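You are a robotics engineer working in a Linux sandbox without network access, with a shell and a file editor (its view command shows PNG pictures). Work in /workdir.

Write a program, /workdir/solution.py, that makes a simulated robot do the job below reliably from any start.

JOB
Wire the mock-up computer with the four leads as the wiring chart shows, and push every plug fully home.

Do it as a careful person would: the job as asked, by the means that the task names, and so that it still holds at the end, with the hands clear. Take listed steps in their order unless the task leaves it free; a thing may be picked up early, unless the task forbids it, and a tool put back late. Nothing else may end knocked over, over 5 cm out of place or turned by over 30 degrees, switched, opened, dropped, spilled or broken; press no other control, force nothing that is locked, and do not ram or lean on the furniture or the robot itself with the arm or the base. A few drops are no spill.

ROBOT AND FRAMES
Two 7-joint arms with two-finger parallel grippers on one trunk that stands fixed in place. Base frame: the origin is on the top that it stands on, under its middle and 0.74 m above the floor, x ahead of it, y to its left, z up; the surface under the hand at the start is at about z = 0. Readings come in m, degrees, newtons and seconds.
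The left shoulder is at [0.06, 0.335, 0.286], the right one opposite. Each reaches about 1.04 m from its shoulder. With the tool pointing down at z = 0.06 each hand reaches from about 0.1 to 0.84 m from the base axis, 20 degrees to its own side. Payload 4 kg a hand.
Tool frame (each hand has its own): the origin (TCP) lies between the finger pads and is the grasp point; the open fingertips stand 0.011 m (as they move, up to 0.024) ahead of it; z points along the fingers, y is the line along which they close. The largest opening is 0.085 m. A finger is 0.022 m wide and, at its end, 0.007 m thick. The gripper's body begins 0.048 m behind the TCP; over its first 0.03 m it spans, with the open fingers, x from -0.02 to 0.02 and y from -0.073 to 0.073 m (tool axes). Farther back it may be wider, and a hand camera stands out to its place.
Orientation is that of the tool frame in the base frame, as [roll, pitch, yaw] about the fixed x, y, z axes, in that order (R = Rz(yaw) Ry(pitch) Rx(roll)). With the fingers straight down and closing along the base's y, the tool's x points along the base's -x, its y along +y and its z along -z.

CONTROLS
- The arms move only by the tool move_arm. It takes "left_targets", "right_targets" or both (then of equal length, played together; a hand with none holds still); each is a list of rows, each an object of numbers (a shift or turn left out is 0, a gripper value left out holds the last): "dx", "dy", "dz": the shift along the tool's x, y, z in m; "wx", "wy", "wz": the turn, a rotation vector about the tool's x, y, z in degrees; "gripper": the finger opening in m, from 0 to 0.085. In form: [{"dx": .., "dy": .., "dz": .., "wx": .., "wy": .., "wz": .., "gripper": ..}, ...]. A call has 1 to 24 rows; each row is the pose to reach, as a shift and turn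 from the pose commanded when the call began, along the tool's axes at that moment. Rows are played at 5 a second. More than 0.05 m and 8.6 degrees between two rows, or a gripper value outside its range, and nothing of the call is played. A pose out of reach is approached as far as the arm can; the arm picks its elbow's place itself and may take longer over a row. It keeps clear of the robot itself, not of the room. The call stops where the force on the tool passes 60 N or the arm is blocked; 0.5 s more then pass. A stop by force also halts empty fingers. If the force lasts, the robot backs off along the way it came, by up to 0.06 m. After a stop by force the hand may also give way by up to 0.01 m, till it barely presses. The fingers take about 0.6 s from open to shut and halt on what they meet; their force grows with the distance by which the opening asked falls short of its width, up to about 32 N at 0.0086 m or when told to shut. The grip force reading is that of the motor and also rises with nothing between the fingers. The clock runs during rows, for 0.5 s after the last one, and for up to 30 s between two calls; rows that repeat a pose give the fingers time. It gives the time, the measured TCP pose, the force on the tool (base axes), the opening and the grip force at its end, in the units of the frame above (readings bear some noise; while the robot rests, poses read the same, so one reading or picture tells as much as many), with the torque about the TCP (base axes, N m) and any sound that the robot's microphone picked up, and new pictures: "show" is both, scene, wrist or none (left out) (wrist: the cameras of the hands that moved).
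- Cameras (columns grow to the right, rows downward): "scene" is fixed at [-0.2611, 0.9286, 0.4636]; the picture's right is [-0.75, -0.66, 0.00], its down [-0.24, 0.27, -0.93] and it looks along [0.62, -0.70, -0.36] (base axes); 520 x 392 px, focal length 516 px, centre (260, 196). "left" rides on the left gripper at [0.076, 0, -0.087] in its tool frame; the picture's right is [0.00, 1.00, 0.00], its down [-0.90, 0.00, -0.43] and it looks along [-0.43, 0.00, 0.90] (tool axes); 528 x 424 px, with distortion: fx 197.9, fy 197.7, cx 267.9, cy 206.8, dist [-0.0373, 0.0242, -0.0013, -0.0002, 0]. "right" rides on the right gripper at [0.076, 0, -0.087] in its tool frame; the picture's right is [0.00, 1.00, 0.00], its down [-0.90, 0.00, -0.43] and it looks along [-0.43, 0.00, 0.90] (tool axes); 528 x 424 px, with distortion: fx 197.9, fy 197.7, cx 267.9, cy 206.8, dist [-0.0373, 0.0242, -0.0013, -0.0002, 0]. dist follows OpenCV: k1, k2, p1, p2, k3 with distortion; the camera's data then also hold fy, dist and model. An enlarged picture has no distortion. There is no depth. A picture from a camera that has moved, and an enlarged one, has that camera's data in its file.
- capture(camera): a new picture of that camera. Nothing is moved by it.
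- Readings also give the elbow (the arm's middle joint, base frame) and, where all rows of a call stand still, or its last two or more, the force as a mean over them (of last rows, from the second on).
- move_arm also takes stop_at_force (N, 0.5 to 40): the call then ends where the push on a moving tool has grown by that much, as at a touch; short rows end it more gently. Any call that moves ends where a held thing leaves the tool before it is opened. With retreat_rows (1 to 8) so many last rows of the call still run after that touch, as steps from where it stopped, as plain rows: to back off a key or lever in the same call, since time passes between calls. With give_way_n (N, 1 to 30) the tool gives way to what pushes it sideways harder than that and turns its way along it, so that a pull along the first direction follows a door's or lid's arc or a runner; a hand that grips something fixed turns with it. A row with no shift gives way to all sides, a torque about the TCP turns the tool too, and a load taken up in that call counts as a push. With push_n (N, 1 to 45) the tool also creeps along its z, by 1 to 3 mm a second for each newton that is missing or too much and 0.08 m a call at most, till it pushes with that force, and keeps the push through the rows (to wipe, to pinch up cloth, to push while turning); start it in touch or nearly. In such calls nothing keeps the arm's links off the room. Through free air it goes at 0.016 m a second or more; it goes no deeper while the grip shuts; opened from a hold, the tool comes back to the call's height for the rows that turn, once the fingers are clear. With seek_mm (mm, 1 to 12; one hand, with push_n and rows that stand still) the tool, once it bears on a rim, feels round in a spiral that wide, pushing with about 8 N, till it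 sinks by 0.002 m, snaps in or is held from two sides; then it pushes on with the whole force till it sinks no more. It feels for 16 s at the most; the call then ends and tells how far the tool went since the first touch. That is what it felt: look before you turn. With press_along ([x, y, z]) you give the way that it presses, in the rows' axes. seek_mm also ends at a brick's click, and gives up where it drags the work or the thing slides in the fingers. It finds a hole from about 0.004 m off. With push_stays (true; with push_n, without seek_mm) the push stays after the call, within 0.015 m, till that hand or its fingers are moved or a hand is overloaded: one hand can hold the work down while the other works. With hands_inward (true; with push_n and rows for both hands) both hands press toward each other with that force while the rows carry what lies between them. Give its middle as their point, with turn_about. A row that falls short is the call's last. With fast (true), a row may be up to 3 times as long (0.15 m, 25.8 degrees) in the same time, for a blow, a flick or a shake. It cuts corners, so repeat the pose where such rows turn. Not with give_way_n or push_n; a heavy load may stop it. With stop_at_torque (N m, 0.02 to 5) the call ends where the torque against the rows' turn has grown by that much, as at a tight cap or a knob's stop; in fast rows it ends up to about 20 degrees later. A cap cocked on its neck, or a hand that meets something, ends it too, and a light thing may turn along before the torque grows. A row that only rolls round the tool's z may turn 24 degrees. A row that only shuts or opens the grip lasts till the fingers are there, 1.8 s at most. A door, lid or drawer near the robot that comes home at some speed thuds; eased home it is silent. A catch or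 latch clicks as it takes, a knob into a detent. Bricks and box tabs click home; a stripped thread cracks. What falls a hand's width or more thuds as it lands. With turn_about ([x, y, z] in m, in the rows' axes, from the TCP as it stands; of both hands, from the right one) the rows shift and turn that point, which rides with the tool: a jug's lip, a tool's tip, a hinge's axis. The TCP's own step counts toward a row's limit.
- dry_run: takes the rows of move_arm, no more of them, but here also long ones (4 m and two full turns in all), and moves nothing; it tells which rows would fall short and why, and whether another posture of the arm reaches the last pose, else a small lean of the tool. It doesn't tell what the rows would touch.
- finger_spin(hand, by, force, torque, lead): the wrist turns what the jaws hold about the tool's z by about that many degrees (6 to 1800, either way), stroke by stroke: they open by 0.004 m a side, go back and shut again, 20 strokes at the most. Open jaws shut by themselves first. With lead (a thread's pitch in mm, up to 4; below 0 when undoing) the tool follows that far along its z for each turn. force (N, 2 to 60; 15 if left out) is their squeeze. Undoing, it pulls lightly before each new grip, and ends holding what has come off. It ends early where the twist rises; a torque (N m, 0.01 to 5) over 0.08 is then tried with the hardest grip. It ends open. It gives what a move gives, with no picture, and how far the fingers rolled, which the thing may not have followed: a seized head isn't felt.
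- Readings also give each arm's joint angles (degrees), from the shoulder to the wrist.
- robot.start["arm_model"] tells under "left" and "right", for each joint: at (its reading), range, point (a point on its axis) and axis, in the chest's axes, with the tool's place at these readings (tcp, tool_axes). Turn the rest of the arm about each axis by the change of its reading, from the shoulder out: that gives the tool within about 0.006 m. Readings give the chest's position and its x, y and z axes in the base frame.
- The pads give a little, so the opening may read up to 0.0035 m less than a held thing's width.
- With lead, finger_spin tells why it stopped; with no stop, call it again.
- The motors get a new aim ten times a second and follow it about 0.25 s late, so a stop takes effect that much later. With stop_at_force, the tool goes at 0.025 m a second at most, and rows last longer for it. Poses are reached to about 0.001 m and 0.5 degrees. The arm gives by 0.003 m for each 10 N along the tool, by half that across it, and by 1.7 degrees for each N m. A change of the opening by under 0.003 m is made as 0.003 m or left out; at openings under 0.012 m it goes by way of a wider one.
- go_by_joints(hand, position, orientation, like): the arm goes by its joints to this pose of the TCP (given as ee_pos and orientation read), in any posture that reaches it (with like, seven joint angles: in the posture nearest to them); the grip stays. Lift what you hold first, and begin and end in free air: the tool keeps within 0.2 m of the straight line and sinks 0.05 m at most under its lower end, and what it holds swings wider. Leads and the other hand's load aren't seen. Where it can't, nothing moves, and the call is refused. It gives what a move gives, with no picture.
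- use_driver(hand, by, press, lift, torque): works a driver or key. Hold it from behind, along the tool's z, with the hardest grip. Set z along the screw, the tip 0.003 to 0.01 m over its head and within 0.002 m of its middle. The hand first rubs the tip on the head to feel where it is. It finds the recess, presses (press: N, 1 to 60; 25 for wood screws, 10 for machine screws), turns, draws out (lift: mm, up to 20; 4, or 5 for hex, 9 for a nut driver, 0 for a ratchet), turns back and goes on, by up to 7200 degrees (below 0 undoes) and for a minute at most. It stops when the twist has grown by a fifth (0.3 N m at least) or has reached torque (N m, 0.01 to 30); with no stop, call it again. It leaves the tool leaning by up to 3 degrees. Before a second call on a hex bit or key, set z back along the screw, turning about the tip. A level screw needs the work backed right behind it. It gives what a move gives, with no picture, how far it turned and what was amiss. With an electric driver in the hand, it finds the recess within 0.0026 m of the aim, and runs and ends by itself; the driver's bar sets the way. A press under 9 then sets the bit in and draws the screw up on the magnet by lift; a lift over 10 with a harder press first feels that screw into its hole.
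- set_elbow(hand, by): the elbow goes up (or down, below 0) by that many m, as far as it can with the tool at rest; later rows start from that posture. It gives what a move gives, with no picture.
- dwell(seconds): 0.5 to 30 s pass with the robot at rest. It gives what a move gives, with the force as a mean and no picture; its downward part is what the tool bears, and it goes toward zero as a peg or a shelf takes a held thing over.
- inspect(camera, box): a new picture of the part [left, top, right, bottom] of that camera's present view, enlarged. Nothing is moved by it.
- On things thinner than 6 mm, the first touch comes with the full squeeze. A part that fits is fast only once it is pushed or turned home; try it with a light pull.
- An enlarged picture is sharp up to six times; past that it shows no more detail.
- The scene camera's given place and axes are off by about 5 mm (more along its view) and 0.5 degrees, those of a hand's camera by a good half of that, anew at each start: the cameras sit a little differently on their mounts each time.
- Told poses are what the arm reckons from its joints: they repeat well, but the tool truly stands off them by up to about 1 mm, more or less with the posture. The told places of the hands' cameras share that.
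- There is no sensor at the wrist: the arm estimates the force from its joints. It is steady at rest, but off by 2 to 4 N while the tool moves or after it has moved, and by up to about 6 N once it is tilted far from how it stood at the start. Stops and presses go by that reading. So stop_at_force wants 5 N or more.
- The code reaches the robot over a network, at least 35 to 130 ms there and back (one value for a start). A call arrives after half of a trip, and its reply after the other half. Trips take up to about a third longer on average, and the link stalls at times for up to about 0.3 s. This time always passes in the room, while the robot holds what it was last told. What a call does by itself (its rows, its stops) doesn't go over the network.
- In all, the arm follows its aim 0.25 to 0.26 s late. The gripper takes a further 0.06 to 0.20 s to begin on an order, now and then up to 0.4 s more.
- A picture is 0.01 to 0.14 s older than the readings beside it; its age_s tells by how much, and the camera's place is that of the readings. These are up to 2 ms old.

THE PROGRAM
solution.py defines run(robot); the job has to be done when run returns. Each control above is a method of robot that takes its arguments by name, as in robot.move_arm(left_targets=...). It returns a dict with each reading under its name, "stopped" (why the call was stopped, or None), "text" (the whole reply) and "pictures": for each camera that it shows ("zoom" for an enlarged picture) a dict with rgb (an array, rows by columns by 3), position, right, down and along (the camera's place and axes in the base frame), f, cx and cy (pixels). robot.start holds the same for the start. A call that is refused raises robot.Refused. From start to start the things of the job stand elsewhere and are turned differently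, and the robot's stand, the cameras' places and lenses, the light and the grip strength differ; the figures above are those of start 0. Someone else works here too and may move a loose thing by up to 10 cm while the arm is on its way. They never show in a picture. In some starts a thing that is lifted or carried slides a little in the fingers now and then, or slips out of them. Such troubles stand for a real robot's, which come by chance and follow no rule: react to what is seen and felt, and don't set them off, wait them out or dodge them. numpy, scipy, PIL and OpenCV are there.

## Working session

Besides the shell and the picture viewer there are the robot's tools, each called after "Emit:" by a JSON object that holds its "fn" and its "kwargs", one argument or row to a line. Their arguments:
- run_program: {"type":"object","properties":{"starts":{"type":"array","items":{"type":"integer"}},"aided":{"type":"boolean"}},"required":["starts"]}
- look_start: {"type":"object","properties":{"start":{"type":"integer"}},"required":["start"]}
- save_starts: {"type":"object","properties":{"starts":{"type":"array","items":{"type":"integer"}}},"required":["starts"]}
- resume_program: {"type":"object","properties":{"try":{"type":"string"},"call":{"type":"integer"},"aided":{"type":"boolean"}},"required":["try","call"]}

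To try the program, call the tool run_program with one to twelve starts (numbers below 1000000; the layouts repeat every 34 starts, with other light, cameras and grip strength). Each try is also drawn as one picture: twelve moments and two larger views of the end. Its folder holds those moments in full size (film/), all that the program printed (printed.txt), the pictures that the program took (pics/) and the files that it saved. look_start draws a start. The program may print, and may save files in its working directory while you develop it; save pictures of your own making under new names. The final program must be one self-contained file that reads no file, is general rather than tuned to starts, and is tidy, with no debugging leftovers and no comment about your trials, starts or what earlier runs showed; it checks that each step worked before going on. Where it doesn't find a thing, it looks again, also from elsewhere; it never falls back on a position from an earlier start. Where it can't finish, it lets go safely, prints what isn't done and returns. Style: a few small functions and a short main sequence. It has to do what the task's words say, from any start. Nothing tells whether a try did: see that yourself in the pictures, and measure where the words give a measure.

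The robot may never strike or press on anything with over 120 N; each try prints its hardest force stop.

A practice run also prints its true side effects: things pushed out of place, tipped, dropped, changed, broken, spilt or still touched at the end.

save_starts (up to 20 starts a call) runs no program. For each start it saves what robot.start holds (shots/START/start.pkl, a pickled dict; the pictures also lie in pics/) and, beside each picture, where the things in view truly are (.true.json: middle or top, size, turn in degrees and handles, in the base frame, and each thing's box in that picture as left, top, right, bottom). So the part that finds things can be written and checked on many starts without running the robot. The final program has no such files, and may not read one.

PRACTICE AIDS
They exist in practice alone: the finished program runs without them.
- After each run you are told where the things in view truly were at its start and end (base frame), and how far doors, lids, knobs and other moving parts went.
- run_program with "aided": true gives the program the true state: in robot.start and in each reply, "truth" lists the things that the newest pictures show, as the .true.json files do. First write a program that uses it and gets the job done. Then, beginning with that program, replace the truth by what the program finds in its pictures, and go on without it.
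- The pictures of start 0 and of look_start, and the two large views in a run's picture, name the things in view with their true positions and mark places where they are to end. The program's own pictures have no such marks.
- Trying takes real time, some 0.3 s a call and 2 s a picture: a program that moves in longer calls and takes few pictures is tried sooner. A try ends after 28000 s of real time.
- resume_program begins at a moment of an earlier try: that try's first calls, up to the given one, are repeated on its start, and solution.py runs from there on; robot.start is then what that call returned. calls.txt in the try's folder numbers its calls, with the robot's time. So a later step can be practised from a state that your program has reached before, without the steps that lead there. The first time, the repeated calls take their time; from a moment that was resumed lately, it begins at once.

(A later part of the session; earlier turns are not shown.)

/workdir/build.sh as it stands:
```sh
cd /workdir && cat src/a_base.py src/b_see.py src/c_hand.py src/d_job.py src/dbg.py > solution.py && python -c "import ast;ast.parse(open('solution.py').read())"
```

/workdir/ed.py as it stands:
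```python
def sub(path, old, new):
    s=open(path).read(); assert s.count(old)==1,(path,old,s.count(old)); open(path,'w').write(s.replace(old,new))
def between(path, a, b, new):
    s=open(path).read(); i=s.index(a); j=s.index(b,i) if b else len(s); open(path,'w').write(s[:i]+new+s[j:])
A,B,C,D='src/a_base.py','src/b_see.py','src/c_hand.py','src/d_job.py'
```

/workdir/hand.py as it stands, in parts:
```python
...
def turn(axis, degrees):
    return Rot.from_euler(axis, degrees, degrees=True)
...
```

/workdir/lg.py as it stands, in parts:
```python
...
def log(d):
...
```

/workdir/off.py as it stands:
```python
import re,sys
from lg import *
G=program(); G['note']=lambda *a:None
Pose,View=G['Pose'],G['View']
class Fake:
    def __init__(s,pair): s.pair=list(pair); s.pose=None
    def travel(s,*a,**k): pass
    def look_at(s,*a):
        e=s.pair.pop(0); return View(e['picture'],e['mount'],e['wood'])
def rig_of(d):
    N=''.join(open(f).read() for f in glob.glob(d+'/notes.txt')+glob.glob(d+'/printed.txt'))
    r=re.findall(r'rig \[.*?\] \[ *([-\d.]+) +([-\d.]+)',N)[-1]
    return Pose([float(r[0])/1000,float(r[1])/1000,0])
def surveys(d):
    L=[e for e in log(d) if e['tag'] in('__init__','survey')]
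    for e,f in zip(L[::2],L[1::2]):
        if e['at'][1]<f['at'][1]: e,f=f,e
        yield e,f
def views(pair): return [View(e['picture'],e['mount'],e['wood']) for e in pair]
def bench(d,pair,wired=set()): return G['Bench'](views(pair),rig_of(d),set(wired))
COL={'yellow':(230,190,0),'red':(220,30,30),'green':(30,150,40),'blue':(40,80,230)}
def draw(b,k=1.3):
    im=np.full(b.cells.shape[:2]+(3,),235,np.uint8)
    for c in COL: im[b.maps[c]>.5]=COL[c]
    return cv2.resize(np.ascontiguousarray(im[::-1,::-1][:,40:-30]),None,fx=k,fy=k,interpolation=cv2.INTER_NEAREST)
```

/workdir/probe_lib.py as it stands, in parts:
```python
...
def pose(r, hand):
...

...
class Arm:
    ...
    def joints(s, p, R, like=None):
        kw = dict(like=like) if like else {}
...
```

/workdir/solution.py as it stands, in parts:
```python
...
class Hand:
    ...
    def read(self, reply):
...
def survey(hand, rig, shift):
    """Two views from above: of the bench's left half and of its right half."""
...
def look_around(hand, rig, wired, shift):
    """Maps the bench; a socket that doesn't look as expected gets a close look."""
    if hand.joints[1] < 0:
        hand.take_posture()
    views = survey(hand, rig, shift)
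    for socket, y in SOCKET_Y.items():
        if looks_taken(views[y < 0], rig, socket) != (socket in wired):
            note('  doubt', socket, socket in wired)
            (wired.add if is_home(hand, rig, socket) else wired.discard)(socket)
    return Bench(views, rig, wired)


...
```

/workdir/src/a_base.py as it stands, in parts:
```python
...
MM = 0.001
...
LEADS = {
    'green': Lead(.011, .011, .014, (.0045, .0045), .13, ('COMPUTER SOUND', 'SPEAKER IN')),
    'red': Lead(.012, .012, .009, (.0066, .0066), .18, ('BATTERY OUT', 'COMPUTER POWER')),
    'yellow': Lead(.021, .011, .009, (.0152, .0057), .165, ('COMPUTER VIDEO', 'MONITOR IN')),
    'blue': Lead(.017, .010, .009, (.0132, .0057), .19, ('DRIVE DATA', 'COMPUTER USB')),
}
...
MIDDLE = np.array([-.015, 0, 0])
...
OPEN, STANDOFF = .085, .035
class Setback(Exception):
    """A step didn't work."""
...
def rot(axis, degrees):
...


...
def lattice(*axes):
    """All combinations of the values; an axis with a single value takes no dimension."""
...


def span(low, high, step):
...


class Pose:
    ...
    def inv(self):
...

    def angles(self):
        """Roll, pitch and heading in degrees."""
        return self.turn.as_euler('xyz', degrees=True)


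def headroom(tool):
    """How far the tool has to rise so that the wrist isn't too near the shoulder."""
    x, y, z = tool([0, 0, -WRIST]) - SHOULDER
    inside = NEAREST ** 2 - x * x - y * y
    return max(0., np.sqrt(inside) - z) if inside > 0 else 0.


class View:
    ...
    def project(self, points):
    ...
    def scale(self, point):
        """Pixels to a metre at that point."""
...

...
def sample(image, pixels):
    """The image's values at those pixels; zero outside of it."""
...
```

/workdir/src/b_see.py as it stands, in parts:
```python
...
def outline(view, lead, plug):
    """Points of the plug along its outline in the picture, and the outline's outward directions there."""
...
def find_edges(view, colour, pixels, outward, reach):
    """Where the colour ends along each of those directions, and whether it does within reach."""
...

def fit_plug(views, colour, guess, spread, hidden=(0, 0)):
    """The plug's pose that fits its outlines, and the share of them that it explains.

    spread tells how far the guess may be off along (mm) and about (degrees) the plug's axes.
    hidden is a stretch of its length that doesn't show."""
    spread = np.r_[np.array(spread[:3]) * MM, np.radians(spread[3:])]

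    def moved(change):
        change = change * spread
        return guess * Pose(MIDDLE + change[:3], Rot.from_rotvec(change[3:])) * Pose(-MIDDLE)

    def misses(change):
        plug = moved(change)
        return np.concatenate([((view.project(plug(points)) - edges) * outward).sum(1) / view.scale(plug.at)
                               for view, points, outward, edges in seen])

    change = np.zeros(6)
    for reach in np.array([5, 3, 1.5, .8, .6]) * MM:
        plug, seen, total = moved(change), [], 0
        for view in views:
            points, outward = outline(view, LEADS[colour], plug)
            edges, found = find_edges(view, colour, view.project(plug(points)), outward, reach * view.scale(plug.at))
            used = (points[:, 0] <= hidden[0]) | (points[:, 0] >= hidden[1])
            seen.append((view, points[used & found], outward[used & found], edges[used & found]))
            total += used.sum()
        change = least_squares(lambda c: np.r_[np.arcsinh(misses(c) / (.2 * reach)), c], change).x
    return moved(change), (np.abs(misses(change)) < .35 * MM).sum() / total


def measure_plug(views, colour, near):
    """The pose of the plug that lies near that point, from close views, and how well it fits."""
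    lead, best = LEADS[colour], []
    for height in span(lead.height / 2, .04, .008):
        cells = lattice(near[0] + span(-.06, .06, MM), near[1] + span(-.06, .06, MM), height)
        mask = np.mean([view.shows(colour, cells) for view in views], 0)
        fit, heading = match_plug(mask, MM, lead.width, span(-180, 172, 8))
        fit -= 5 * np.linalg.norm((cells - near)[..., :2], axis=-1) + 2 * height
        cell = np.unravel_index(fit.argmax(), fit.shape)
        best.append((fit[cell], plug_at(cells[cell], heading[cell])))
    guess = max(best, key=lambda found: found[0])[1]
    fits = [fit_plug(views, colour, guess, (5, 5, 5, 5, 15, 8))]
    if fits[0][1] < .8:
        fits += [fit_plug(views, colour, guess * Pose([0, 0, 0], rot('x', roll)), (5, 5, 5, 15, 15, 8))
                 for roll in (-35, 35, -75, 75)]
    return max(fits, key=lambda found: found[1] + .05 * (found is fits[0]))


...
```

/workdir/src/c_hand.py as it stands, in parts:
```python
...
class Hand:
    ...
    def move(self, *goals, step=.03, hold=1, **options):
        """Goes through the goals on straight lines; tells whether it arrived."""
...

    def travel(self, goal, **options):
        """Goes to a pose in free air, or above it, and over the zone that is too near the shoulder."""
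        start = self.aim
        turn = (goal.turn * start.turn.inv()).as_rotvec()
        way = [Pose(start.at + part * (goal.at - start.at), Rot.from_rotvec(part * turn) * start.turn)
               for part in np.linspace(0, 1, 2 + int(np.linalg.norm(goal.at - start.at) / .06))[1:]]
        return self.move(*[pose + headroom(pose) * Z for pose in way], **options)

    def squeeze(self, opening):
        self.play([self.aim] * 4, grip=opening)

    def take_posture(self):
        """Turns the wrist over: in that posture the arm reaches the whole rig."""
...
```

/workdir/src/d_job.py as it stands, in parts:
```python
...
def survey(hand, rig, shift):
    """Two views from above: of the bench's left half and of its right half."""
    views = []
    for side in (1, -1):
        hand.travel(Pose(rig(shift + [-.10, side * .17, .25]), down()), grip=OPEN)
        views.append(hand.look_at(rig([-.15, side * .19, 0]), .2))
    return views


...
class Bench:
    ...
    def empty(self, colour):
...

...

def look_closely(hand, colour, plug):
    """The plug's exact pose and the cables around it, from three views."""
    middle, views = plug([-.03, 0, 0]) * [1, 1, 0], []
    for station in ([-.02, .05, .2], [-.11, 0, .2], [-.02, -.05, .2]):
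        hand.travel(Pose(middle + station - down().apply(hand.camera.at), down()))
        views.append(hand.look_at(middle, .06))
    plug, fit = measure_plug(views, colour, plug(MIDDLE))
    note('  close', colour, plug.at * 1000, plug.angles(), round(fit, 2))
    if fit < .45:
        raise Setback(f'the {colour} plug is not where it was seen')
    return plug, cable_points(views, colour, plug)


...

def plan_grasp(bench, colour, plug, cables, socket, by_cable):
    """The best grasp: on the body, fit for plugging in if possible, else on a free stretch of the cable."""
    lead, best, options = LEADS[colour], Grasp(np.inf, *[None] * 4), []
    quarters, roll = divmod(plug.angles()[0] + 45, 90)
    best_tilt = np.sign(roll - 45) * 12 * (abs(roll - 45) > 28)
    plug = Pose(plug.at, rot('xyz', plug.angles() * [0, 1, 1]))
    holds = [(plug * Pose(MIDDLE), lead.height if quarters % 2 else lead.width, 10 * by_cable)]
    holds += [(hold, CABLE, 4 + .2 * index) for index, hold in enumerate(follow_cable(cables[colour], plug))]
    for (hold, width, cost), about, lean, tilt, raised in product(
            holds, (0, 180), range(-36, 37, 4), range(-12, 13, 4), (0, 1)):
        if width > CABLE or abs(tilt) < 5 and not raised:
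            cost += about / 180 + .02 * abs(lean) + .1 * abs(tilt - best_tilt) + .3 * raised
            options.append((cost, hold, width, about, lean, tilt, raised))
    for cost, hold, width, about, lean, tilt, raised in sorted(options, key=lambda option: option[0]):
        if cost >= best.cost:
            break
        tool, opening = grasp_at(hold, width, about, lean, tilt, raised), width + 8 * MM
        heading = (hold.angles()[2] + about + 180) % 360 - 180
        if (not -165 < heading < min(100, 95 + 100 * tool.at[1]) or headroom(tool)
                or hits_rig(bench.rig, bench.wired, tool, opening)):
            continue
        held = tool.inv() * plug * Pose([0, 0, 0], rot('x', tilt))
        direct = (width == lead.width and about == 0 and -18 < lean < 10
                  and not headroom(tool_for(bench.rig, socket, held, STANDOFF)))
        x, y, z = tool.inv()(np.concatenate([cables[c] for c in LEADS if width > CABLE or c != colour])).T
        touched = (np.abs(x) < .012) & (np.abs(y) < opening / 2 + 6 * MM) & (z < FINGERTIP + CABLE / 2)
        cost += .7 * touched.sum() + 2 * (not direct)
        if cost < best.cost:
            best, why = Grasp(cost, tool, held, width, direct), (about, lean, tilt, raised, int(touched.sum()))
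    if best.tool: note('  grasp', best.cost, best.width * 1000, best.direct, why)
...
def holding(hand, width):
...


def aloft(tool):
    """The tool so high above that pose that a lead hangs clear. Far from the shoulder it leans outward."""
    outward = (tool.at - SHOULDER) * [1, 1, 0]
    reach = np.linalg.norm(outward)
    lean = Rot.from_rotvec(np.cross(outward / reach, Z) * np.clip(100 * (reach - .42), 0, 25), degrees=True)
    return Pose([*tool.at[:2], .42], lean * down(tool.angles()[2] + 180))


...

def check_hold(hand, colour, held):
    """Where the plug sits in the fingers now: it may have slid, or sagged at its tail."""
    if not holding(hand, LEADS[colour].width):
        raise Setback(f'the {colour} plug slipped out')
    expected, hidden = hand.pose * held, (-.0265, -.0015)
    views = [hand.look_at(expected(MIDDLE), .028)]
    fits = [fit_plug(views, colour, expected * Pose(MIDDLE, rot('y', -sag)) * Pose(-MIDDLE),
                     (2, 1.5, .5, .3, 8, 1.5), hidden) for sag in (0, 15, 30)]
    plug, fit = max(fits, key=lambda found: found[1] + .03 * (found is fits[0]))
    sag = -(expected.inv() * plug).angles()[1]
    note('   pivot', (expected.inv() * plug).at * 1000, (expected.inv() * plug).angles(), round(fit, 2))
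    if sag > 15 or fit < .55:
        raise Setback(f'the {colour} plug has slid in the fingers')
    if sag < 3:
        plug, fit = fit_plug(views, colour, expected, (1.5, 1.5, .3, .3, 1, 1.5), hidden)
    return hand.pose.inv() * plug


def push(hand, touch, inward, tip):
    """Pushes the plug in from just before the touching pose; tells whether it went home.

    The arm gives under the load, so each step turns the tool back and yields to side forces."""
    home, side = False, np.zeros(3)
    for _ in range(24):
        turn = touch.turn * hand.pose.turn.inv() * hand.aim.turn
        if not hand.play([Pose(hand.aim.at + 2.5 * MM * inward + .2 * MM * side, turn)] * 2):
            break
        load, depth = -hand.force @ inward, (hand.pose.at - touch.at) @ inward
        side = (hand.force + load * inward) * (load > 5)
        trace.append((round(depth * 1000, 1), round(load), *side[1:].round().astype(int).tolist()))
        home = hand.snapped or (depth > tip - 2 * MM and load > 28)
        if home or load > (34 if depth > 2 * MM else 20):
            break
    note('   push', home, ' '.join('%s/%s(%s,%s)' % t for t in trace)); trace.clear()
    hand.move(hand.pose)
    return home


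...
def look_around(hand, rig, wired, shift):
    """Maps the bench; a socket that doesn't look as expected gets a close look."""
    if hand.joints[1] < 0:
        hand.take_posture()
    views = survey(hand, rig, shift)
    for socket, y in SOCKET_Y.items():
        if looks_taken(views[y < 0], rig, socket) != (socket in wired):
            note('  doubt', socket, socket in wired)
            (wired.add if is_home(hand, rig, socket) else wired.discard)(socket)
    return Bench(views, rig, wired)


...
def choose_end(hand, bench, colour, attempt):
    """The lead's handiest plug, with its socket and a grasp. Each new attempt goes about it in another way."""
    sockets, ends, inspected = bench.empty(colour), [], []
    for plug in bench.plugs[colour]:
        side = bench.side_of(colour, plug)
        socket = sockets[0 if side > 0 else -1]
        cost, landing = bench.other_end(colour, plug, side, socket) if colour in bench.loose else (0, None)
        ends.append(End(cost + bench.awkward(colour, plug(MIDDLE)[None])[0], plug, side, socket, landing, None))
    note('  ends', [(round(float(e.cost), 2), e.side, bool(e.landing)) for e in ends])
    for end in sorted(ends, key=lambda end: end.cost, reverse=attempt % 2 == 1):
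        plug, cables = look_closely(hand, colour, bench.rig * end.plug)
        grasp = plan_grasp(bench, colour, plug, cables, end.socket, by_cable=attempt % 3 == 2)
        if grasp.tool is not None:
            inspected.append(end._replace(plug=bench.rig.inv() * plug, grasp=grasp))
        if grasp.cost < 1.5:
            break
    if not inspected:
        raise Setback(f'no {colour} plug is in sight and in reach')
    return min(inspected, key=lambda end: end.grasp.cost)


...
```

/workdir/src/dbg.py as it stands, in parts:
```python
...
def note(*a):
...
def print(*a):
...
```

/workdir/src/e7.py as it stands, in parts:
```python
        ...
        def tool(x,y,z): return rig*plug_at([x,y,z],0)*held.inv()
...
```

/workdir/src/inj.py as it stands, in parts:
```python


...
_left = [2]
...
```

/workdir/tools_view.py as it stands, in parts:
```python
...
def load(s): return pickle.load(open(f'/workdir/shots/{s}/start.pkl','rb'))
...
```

View /workdir/v/s.png

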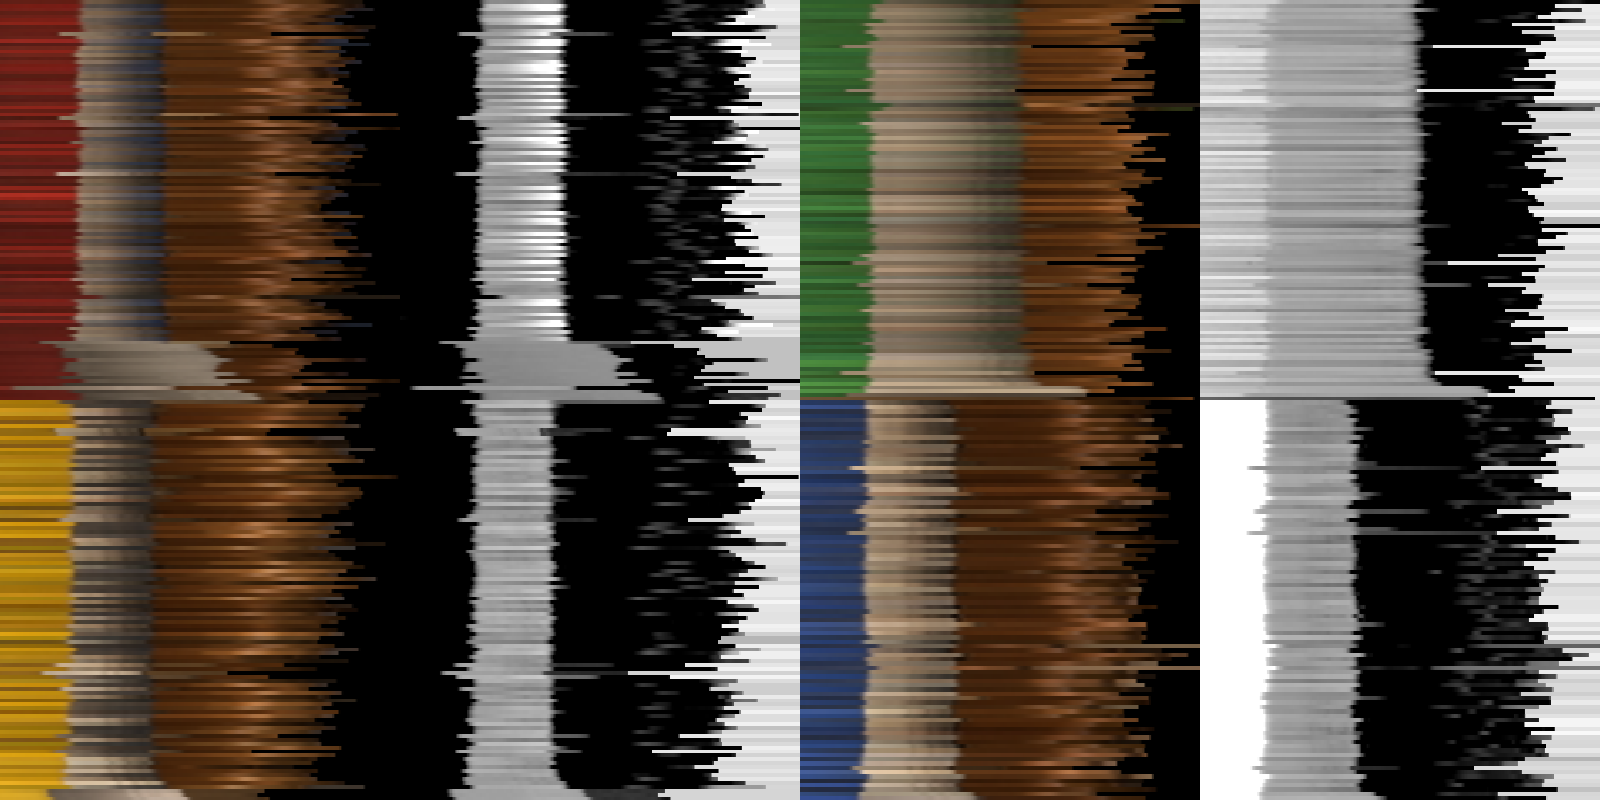

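```bash
cd /workdir && python - <<'EOF'
from ed import *
between(B,'def fit_plug(','def measure_plug(','''def find_tip(view, lead, plug):
    """The end of a plug's metal tip, greyer than the wood behind it, as a stretch of outline."""
    pixels = view.project(plug(lattice(span(.005, .025, .1 * MM), span(-.8, .8, .4) * MM, 0)))
    red, _, blue = (sample(view.rgb, pixels).mean(1) + 4).T / view.wood[:, None]
    grey = np.minimum(np.log(blue / red), .25)
    drop = grey[:-8] - grey[8:]
    first = np.argmax(drop > .2)
    end = pixels[first + drop[first:first + 12].argmax() + 4, 2]
    ahead = pixels[-1, 2] - pixels[0, 2]
    parts = ([lead.tip - .5 * MM, 0, lead.hole[1] / 2 - .55 * MM], ahead / np.linalg.norm(ahead), end)
    return (view, *(np.tile(part, (20, 1)) for part in parts))


def fit_plug(views, colour, guess, spread, hidden=(0, 0), known=()):
    """The plug's pose that fits its outlines, and the share of them that it explains.

    spread tells how far the guess may be off along (mm) and about (degrees) the plug's axes.
    hidden is a stretch of its length that doesn't show; known are stretches of outline found before."""
    spread = np.r_[np.array(spread[:3]) * MM, np.radians(spread[3:])]

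    def moved(change):
        change = change * spread
        return guess * Pose(MIDDLE + change[:3], Rot.from_rotvec(change[3:])) * Pose(-MIDDLE)

    def misses(change):
        plug = moved(change)
        return np.concatenate([((view.project(plug(points)) - edges) * outward).sum(1) / view.scale(plug.at)
                               for view, points, outward, edges in seen])

    change = np.zeros(6)
    for reach in np.array([5, 3, 1.5, .8, .6]) * MM:
        plug, seen = moved(change), list(known)
        total = sum(len(points) for _, points, _, _ in known)
        for view in views:
            points, outward = outline(view, LEADS[colour], plug)
            edges, found = find_edges(view, colour, view.project(plug(points)), outward, reach * view.scale(plug.at))
            used = (points[:, 0] <= hidden[0]) | (points[:, 0] >= hidden[1])
            seen.append((view, points[used & found], outward[used & found], edges[used & found]))
            total += used.sum()
        change = least_squares(lambda c: np.r_[np.arcsinh(misses(c) / (.2 * reach)), c], change).x
    return moved(change), (np.abs(misses(change)) < .35 * MM).sum() / total


''')
EOF
sh build.sh
cat > t22.py <<'EOF'
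from off import *
import pickle,sys
from multiprocessing import Pool
R=pickle.load(open('holds.pkl','rb')); O=pickle.load(open('t21.pkl','rb')); rot,MIDDLE,LEADS,Rot=[G[k] for k in 'rot MIDDLE LEADS Rot'.split()]
spread=eval(sys.argv[1]); starts=eval(sys.argv[2])
def one(i):
    r,o=R[i],O[i]
    e=r['e']; c=r['c']; rig=Pose(r['rig']); v=View(e['picture'],e['mount'],e['wood'])
    ex=G['socket_pose'](rig,r['sock'])*Pose([-.035-LEADS[c].tip,0,0])
    firm=Pose(o['plug'][0],Rot.from_quat(o['plug'][1]))
    tip=G['find_tip'](v,LEADS[c],firm)
    F=[G['fit_plug']([v],c,ex*Pose(MIDDLE,rot('y',-s))*Pose(-MIDDLE),spread,hidden=(-.0265,-.0015),known=[tip]) for s in starts]
    plug,fit=max(F,key=lambda f:f[1]); ch=ex.inv()*plug; cf=ex.inv()*firm
    return (ch.angles()[1],fit,*((ch(MIDDLE)-MIDDLE)*1000),ch([LEADS[c].tip,0,0])[2]*1000,cf([LEADS[c].tip,0,0])[2]*1000,o['fit'])
with Pool(2) as p: out=p.map(one,range(len(R)))
pickle.dump(out,open('t22.pkl','wb'))
E={}
for r,b in zip(R,out):
    tp=90-r['t'].get('tilt',90); E.setdefault(r['c'],[]).append((b[0]-tp,b[4]-(r['t']['centre'][2]-.034)*1000,b[5],b[6],tp))
    if abs(tp)>5 or abs(b[0]-tp)>3.5 or b[1]<.75: print(r['d'][5:],r['c'],'true',tp,'dz %.0f'%((r['t']['centre'][2]-.034)*1000),'| %.1f %.2f x%.1f z%.1f'%(b[0],b[1],b[2],b[4]),'firm %.2f'%b[7])
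for c,e in E.items():
    e=np.array(e); ok=np.abs(e[:,4])<3
    print(c,'pitch err',np.percentile(e[:,0],[3,10,50,90,97]).round(1),'z err',np.percentile(e[:,1],[3,50,97]).round(1),'tipz',np.percentile(e[ok,2],[3,50,97]).round(1),'firm tipz',np.percentile(e[ok,3],[3,50,97]).round(1))
EOF
time python t22.py "(3,1.5,1.5,.3,10,1.5)" "(0,)"
```

```text
017_start25 green true -1 dz 2 | 22.2 0.74 x-0.1 z3.5 firm 0.81
017_start25 red true -1 dz -4 | 2.0 0.62 x-1.7 z-1.9 firm 0.54
019_start12 yellow true -2 dz 0 | -0.8 0.66 x1.7 z-0.6 firm 0.56
019_start12 red true -1 dz -1 | -3.9 0.75 x2.4 z-3.1 firm 0.60
019_start12 red true -2 dz -1 | -0.5 0.71 x-1.0 z-0.2 firm 0.63
019_start25 green true -30 dz -2 | 23.9 0.76 x0.6 z-4.6 firm 0.62
019_start25 green true -35 dz -12 | -16.5 0.64 x-2.2 z-4.3 firm 0.44
021_start3 green true 1 dz 0 | -2.6 0.95 x-0.2 z-2.5 firm 0.94
021_start9 red true 0 dz 2 | -3.7 0.95 x0.2 z-1.1 firm 0.88
021_start24 yellow true -13 dz -1 | -16.1 0.92 x0.2 z-1.6 firm 0.79
021_start24 yellow true -15 dz 0 | -19.3 0.91 x0.1 z-0.5 firm 0.77
021_start24 yellow true -15 dz -1 | -17.6 0.90 x0.2 z-1.9 firm 0.80
021_start24 red true -30 dz -8 | -12.3 0.64 x-1.5 z-4.2 firm 0.42
022_start36 yellow true -6 dz 0 | -6.4 0.96 x0.5 z-1.3 firm 0.95
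022_start47 yellow true -1 dz 0 | -5.1 0.96 x-0.2 z-2.8 firm 0.95
022_start48 green true -7 dz -1 | -7.2 0.95 x0.3 z-2.6 firm 0.90
022_start48 yellow true -9 dz -3 | -9.2 0.96 x0.1 z-3.0 firm 0.93
022_start51 green true -19 dz -1 | -20.1 0.93 x1.0 z-3.0 firm 0.84
022_start51 green true -18 dz -1 | -19.4 0.93 x1.8 z-2.6 firm 0.82
022_start51 yellow true 0 dz 0 | -3.8 0.88 x-0.0 z-2.1 firm 0.93
022_start64 yellow true -9 dz -2 | -9.1 0.96 x0.6 z-3.5 firm 0.90
022_start64 blue true -12 dz -1 | -14.8 0.94 x2.0 z-3.4 firm 0.82
023_start41 yellow true -8 dz 0 | -8.1 0.95 x-0.1 z-1.7 firm 0.94
023_start45 blue true -1 dz 0 | -4.5 0.93 x1.3 z-2.7 firm 0.89
023_start54 yellow true -3 dz 0 | -7.7 0.96 x0.1 z-3.1 firm 0.95
023_start60 blue true -13 dz -2 | -17.3 0.94 x-1.2 z-4.1 firm 0.88
023_start63 blue true 0 dz -1 | -4.6 0.90 x0.5 z-4.2 firm 0.91
024_start35 green true -1 dz -3 | -6.5 0.67 x0.4 z-5.0 firm 0.68
024_start35 red true -23 dz -5 | -26.6 0.89 x1.1 z-4.0 firm 0.85
024_start35 red true -25 dz -4 | -30.1 0.86 x1.7 z-3.7 firm 0.85
024_start35 red true -23 dz -2 | -27.6 0.86 x0.9 z-1.4 firm 0.90
024_start35 red true -23 dz -2 | -27.7 0.86 x1.4 z-0.6 firm 0.91
024_start35 red true -23 dz -1 | -27.6 0.86 x0.2 z-0.3 firm 0.91
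024_start35 red true -22 dz -1 | -26.4 0.86 x0.3 z-0.1 firm 0.91
024_start35 red true -18 dz -1 | -22.4 0.86 x-0.1 z0.4 firm 0.91
024_start35 red true -10 dz 1 | -14.1 0.86 x-0.1 z1.6 firm 0.93
024_start35 red true -26 dz -7 | -30.2 0.89 x2.4 z-6.2 firm 0.77
024_start35 red true -32 dz -5 | -36.0 0.87 x2.9 z-3.7 firm 0.85
024_start35 red true -33 dz -5 | -38.0 0.86 x1.7 z-3.2 firm 0.82
024_start35 red true -30 dz -3 | -34.4 0.87 x0.3 z-1.4 firm 0.91
024_start35 red true -28 dz -2 | -32.0 0.86 x0.1 z0.2 firm 0.91
024_start35 red true -18 dz -4 | -21.4 0.91 x0.5 z-2.6 firm 0.78
024_start35 red true -22 dz -3 | -26.7 0.89 x0.9 z-1.3 firm 0.84
024_start35 red true -25 dz -2 | -30.1 0.89 x-0.7 z0.6 firm 0.87
024_start49 yellow true -6 dz 0 | -5.7 0.95 x-0.3 z-1.1 firm 0.95
green pitch err [-2.9 -1.2 -0.3  0.4  1.6] z err [-3.2 -1.4  0.5] tipz [-1.5 -0.   1. ] firm tipz [-1.2 -0.   0.9]
yellow pitch err [-3.7 -0.9  0.5  1.2  1.7] z err [-2.3 -0.6  1. ] tipz [-1.5 -0.1  0.9] firm tipz [-1.2 -0.1  0.8]
red pitch err [-4.7 -4.1 -1.4  0.4  1.2] z err [-2.9 -1.   2. ] tipz [-1.4 -0.1  1.1] firm tipz [-0.9 -0.1  0.8]
blue pitch err [-3.4 -2.3 -0.8  0.6  1.1] z err [-3.3 -1.7  0.5] tipz [-2.1 -0.7  0.3] firm tipz [-1.6 -0.4  0.4]
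real	0m31.653s
user	0m57.213s
sys	0m3.420s
```

```bash
cd /workdir && time python t22.py "(3,1.5,.7,.3,10,1.5)" "(0,)" | grep -v "024_start35 red" ; python - <<'EOF'
import glob,re,numpy as np
rows=[]
for f in sorted(glob.glob('runs/02[1-4]*/notes.txt')):
    c=None
    for l in open(f):
        if l.startswith('=='): c=l.split()[1]
        if l.startswith('push True'):
            d,load=map(float,re.match(r'(-?[\d.]+)/(-?\d+)',l.split()[-1]).groups()); rows.append((d-(14 if c=='green' else 9),load,c,f[5:17]))
a=np.array([r[:2] for r in rows]); print(len(a),np.percentile(a[:,0],[0,1,5,50,95,99,100]),np.percentile(a[:,1],[0,5,50,95,99,100]))
for r in rows:
    if r[0]>2.2 or r[1]>26 or r[0]<-1.5: print(r)
EOF
```

```text
017_start25 green true -1 dz 2 | 21.2 0.70 x0.5 z1.7 firm 0.81
017_start25 red true -1 dz -4 | 2.9 0.62 x-2.2 z-1.1 firm 0.54
019_start12 yellow true -2 dz 0 | -0.7 0.65 x1.6 z-0.5 firm 0.56
019_start12 red true -1 dz -1 | -3.3 0.74 x2.0 z-2.5 firm 0.60
019_start12 red true -2 dz -1 | -0.3 0.72 x-1.2 z0.1 firm 0.63
019_start25 green true -30 dz -2 | 25.9 0.60 x-0.6 z-0.9 firm 0.62
019_start25 green true -35 dz -12 | -11.7 0.60 x-3.3 z-1.6 firm 0.44
021_start9 red true 0 dz 2 | -3.5 0.95 x0.1 z-0.9 firm 0.88
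021_start24 yellow true -13 dz -1 | -16.1 0.92 x0.2 z-1.5 firm 0.79
021_start24 yellow true -15 dz 0 | -19.3 0.90 x0.1 z-0.4 firm 0.77
021_start24 yellow true -15 dz -1 | -17.6 0.90 x0.2 z-1.9 firm 0.80
021_start24 red true -30 dz -8 | -8.3 0.61 x-2.1 z-2.5 firm 0.42
022_start36 yellow true -6 dz 0 | -6.3 0.96 x0.4 z-1.2 firm 0.95
022_start47 yellow true -1 dz 0 | -4.7 0.96 x-0.4 z-2.5 firm 0.95
022_start48 green true -7 dz -1 | -6.9 0.95 x0.0 z-2.2 firm 0.90
022_start48 yellow true -9 dz -3 | -9.0 0.96 x-0.0 z-2.8 firm 0.93
022_start51 green true -19 dz -1 | -19.8 0.92 x0.9 z-2.8 firm 0.84
022_start51 green true -18 dz -1 | -19.1 0.93 x1.7 z-2.4 firm 0.82
022_start64 yellow true -9 dz -2 | -8.8 0.96 x0.4 z-3.3 firm 0.90
022_start64 blue true -12 dz -1 | -14.4 0.94 x1.8 z-3.2 firm 0.82
023_start41 yellow true -8 dz 0 | -7.9 0.94 x-0.2 z-1.6 firm 0.94
023_start54 yellow true -3 dz 0 | -7.4 0.96 x-0.0 z-2.9 firm 0.95
023_start60 blue true -13 dz -2 | -16.4 0.94 x-1.4 z-3.7 firm 0.88
023_start63 blue true 0 dz -1 | -3.7 0.94 x-0.0 z-3.3 firm 0.91
024_start35 green true -1 dz -3 | -5.1 0.70 x-0.4 z-3.6 firm 0.68
024_start49 yellow true -6 dz 0 | -5.6 0.95 x-0.4 z-1.0 firm 0.95
green pitch err [-2.6 -1.1 -0.2  0.5  1.6] z err [-3.  -1.2  0.5] tipz [-1.2  0.   1. ] firm tipz [-1.2 -0.   0.9]
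yellow pitch err [-3.4 -0.8  0.5  1.2  1.6] z err [-2.3 -0.5  1. ] tipz [-1.4 -0.1  0.9] firm tipz [-1.2 -0.1  0.8]
red pitch err [-4.7 -4.  -1.1  0.5  1.3] z err [-2.7 -0.9  2.1] tipz [-1.2 -0.   1. ] firm tipz [-0.9 -0.1  0.8]
blue pitch err [-2.9 -2.  -0.5  0.7  1.3] z err [-3.1 -1.5  0.6] tipz [-1.7 -0.6  0.3] firm tipz [-1.6 -0.4  0.4]
315 [-2.4   -1.    -0.7    0.1    1.1    2.044  4.1  ] [ 8.   9.  13.  19.3 30.  31. ]
(1.1999999999999993, 31.0, 'yellow', '021_start0/n')
(2.6999999999999993, 29.0, 'yellow', '021_start24/')
(2.0999999999999996, 31.0, 'red', '021_start24/')
(0.1999999999999993, 27.0, 'yellow', '021_start25/')
(0.09999999999999964, 30.0, 'blue', '021_start25/')
(-2.4000000000000004, 12.0, 'blue', '022_start39/')
(0.40000000000000036, 29.0, 'green', '022_start48/')
(-1.0, 31.0, 'yellow', '022_start48/')
(-0.5, 29.0, 'blue', '022_start64/')
(4.1, 30.0, 'red', '024_start35/')
(4.1, 28.0, 'red', '024_start35/')
(1.1999999999999993, 28.0, 'yellow', '024_start49/')
real	0m38.338s
user	1m8.601s
sys	0m3.542s
```

```bash
cd /workdir && sed -i "s/ex\*Pose(MIDDLE,rot('y',-s))\*Pose(-MIDDLE)/ex*Pose([0,0,0],rot('y',-s))/; s/plug,fit=max(F,key=lambda f:f\[1\])/plug,fit=max(F,key=lambda f:f[1]+.05*(f is F[0]))/" t22.py && time python t22.py "(3,1.5,1,.3,10,1.5)" "(0,25)" | grep -v "024_start35 red"
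```

```text
017_start25 green true -1 dz 2 | 21.5 0.75 x0.1 z2.5 firm 0.81
017_start25 red true -1 dz -4 | 2.4 0.62 x-1.9 z-1.6 firm 0.54
019_start12 yellow true -2 dz 0 | -0.8 0.65 x1.7 z-0.5 firm 0.56
019_start12 red true -1 dz -1 | -3.6 0.75 x2.2 z-2.9 firm 0.60
019_start12 red true -2 dz -1 | -0.3 0.72 x-1.2 z0.1 firm 0.63
019_start25 green true -30 dz -2 | 25.5 0.65 x-0.4 z-1.6 firm 0.62
019_start25 green true -35 dz -12 | -19.7 0.69 x-1.6 z-5.8 firm 0.44
021_start9 red true 0 dz 2 | -3.6 0.95 x0.2 z-1.0 firm 0.88
021_start24 yellow true -13 dz -1 | -16.1 0.92 x0.2 z-1.6 firm 0.79
021_start24 yellow true -15 dz 0 | -19.4 0.90 x0.1 z-0.5 firm 0.77
021_start24 yellow true -15 dz -1 | -17.6 0.90 x0.2 z-1.9 firm 0.80
021_start24 red true -30 dz -8 | -35.2 0.86 x-1.6 z-7.3 firm 0.42
022_start36 yellow true -6 dz 0 | -6.3 0.96 x0.5 z-1.3 firm 0.95
022_start47 yellow true -1 dz 0 | -4.9 0.96 x-0.3 z-2.7 firm 0.95
022_start48 green true -7 dz -1 | -7.1 0.95 x0.2 z-2.4 firm 0.90
022_start48 yellow true -9 dz -3 | -9.1 0.96 x0.0 z-2.9 firm 0.93
022_start51 green true -19 dz -1 | -20.0 0.93 x0.9 z-3.0 firm 0.84
022_start51 green true -18 dz -1 | -19.3 0.93 x1.8 z-2.5 firm 0.82
022_start51 yellow true 0 dz 0 | -3.6 0.89 x-0.1 z-2.0 firm 0.93
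022_start64 yellow true -9 dz -2 | -9.0 0.96 x0.5 z-3.4 firm 0.90
022_start64 blue true -12 dz -1 | -14.7 0.94 x1.9 z-3.4 firm 0.82
023_start41 yellow true -8 dz 0 | -8.0 0.95 x-0.1 z-1.7 firm 0.94
023_start54 yellow true -3 dz 0 | -7.6 0.96 x0.0 z-3.0 firm 0.95
023_start60 blue true -13 dz -2 | -16.9 0.93 x-1.3 z-3.9 firm 0.88
023_start63 blue true 0 dz -1 | -4.3 0.91 x0.3 z-3.9 firm 0.91
024_start35 green true -1 dz -3 | -7.2 0.71 x1.0 z-5.8 firm 0.68
024_start49 yellow true -6 dz 0 | -5.6 0.95 x-0.3 z-1.1 firm 0.95
green pitch err [-2.8 -1.2 -0.2  0.4  1.6] z err [-3.1 -1.3  0.5] tipz [-1.5 -0.   1. ] firm tipz [-1.2 -0.   0.9]
yellow pitch err [-3.6 -0.9  0.5  1.2  1.7] z err [-2.3 -0.5  1. ] tipz [-1.5 -0.1  0.9] firm tipz [-1.2 -0.1  0.8]
red pitch err [-4.9 -4.1 -1.3  0.4  0.8] z err [-2.8 -0.9  1.8] tipz [-1.3 -0.1  1. ] firm tipz [-0.9 -0.1  0.8]
blue pitch err [-3.2 -2.2 -0.8  0.6  1.2] z err [-3.2 -1.6  0.5] tipz [-2.  -0.7  0.3] firm tipz [-1.6 -0.4  0.4]
real	1m10.627s
user	2m14.316s
sys	0m3.196s
```

```bash
cd /workdir && grep -h "survey" runs/02[1-3]*/moves.txt | grep -c "short by"; python - <<'EOF'
from ed import *
between(D,'def check_hold(','def push(','''def check_hold(hand, colour, held):
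    """Where the plug sits in the fingers now. It may have slid, or sagged at its tail, which shows more of its tip."""
    if not holding(hand, LEADS[colour].width):
        raise Setback(f'the {colour} plug slipped out')
    expected, hidden = hand.pose * held, (-.0265, -.0015)
    view = hand.look_at(expected(MIDDLE), .028)
    level, _ = fit_plug([view], colour, expected, (2, 1.5, .3, .3, 1, 1.5), hidden)
    tip = find_tip(view, LEADS[colour], level)
    fits = [fit_plug([view], colour, expected.turned('y', -sag), (3, 1.5, 1, .3, 10, 1.5), hidden, [tip])
            for sag in (0, 25)]
    plug, fit = max(fits, key=lambda found: found[1] + .05 * (found is fits[0]))
    sag = -(expected.inv() * plug).angles()[1]
    note('   pivot', (expected.inv() * plug).at * 1000, (expected.inv() * plug).angles(), round(fit, 2))
    if sag > 15 or fit < .5:
        raise Setback(f'the {colour} plug has slid in the fingers')
    return hand.pose.inv() * (plug if sag > 4 else level)


''')
sub(A,'''    def angles(self):''','''    def turned(self, axis, degrees):
        return Pose(self.at, self.turn * rot(axis, degrees))

    def angles(self):''')
sub(B,"guess * Pose([0, 0, 0], rot('x', roll)),","guess.turned('x', roll),")
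sub(D,"plug * Pose([0, 0, 0], rot('x', tilt))","plug.turned('x', tilt)")
sub(D,'''        home = hand.snapped or (depth > tip - 2 * MM and load > 28)
        if home or load > (34 if depth > 2 * MM else 20):''','''        home = hand.snapped or (-2 * MM < depth - tip < 3 * MM and load > 28)
        if home or load > (34 if depth > 2 * MM else 20) or depth > tip + 3 * MM:''')
sub(A,'''def headroom(tool):''','''def heading_of(tool):
    """Where the tool heads, within the range that the wrist can turn through."""
    return (tool.angles()[2] + 70) % 360 - 250


def headroom(tool):''')
between(C,'    def travel(','    def squeeze(','''    def travel(self, goal, **options):
        """Goes to a pose in free air, or above it, and over the zone that is too near the shoulder."""
        start, shift, swing = self.aim, goal.at - self.aim.at, heading_of(goal) - heading_of(self.aim)
        lean = (rot('z', -swing) * goal.turn * start.turn.inv()).as_rotvec()
        way = [Pose(start.at + part * shift, rot('z', part * swing) * Rot.from_rotvec(part * lean) * start.turn)
               for part in np.linspace(0, 1, 2 + int(max(np.linalg.norm(shift) / .06, abs(swing) / 90)))[1:]]
        return self.move(*[pose + headroom(pose) * Z for pose in way], **options)

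''')
sub(D,'''        heading = (hold.angles()[2] + about + 180) % 360 - 180
        if (not -165 < heading < min''','''        if (not -165 < heading_of(tool) < min''')
sub(D,"lean * down(tool.angles()[2] + 180))","lean * down(heading_of(tool)))")
sub(D,'''        hand.travel(Pose(rig(shift + [-.10, side * .17, .25]), down()), grip=OPEN)
''','''        station = Pose(rig(shift + [-.10, side * .17, .25]), down())
        if not hand.travel(station, grip=OPEN) or hand.joints[1] < 0:
            hand.take_posture()
            hand.travel(station, grip=OPEN)
''')
sub(D,'''    if hand.joints[1] < 0:
        hand.take_posture()
    views = survey''','''    views = survey''')
sub(D,"def look_closely(hand, colour, plug):","def look_closely(hand, colour, plug, least):")
sub(D,'''from three views."""''','''from three views that it has to fit at least that well."""''')
sub(D,"    if fit < .45:\n","    if fit < least:\n")
sub(D,'''    sockets, ends, inspected = bench.empty(colour), [], []
''','''    sockets, by_cable, ends, inspected = bench.empty(colour), attempt % 3 == 2, [], []
''')
sub(D,"bench.rig * end.plug)\n","bench.rig * end.plug, least=.2 if by_cable else .45)\n")
sub(D,"by_cable=attempt % 3 == 2)","by_cable)")
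EOF
sh build.sh; python - <<'EOF'
from off import *
down,h,rot=G['down'],G['heading_of'],G['rot']
for hd in (-240,-180,-165,-90,0,45,100,109):
    print(hd,[round(h(Pose([0,0,0],rot('x',t)*down(hd,l))),1) for l,t in ((0,0),(30,0),(-30,12))])
EOF
grep -n "joints\[1\]" -B6 -A6 src/d_job.py
```

```text
0
-240 [np.float64(-240.0), np.float64(-240.0), np.float64(-242.7)]
-180 [np.float64(-180.0), np.float64(-180.0), np.float64(-186.8)]
-165 [np.float64(-165.0), np.float64(-165.0), np.float64(-172.2)]
-90 [np.float64(-90.0), np.float64(-90.0), np.float64(-90.0)]
0 [np.float64(0.0), np.float64(0.0), np.float64(6.8)]
45 [np.float64(45.0), np.float64(45.0), np.float64(48.9)]
100 [np.float64(100.0), np.float64(100.0), np.float64(99.1)]
109 [np.float64(109.0), np.float64(109.0), np.float64(107.3)]
47-
48-def survey(hand, rig, shift):
49-    """Two views from above: of the bench's left half and of its right half."""
50-    views = []
51-    for side in (1, -1):
52-        station = Pose(rig(shift + [-.10, side * .17, .25]), down())
53:        if not hand.travel(station, grip=OPEN) or hand.joints[1] < 0:
54-            hand.take_posture()
55-            hand.travel(station, grip=OPEN)
56-        views.append(hand.look_at(rig([-.15, side * .19, 0]), .2))
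57-    return views
58-
59-
```

```bash
cd /workdir && python - <<'EOF'
from ed import *
sub(D,"grip=OPEN) or hand.joints[1] < 0:","grip=OPEN):")
sub(D,'''    views = survey(hand, rig, shift)''','''    if hand.joints[1] < 0:
        hand.take_posture()
    views = survey(hand, rig, shift)''')
EOF
sh build.sh && cat src/inj.py >> solution.py && python -c "import ast;ast.parse(open('solution.py').read())"; awk 'length>120 {print FILENAME": "FNR}' src/[a-d]_{base,see,hand,job}.py 2>/dev/null
```

```text
src/d_job.py: 159
src/d_job.py: 525
```

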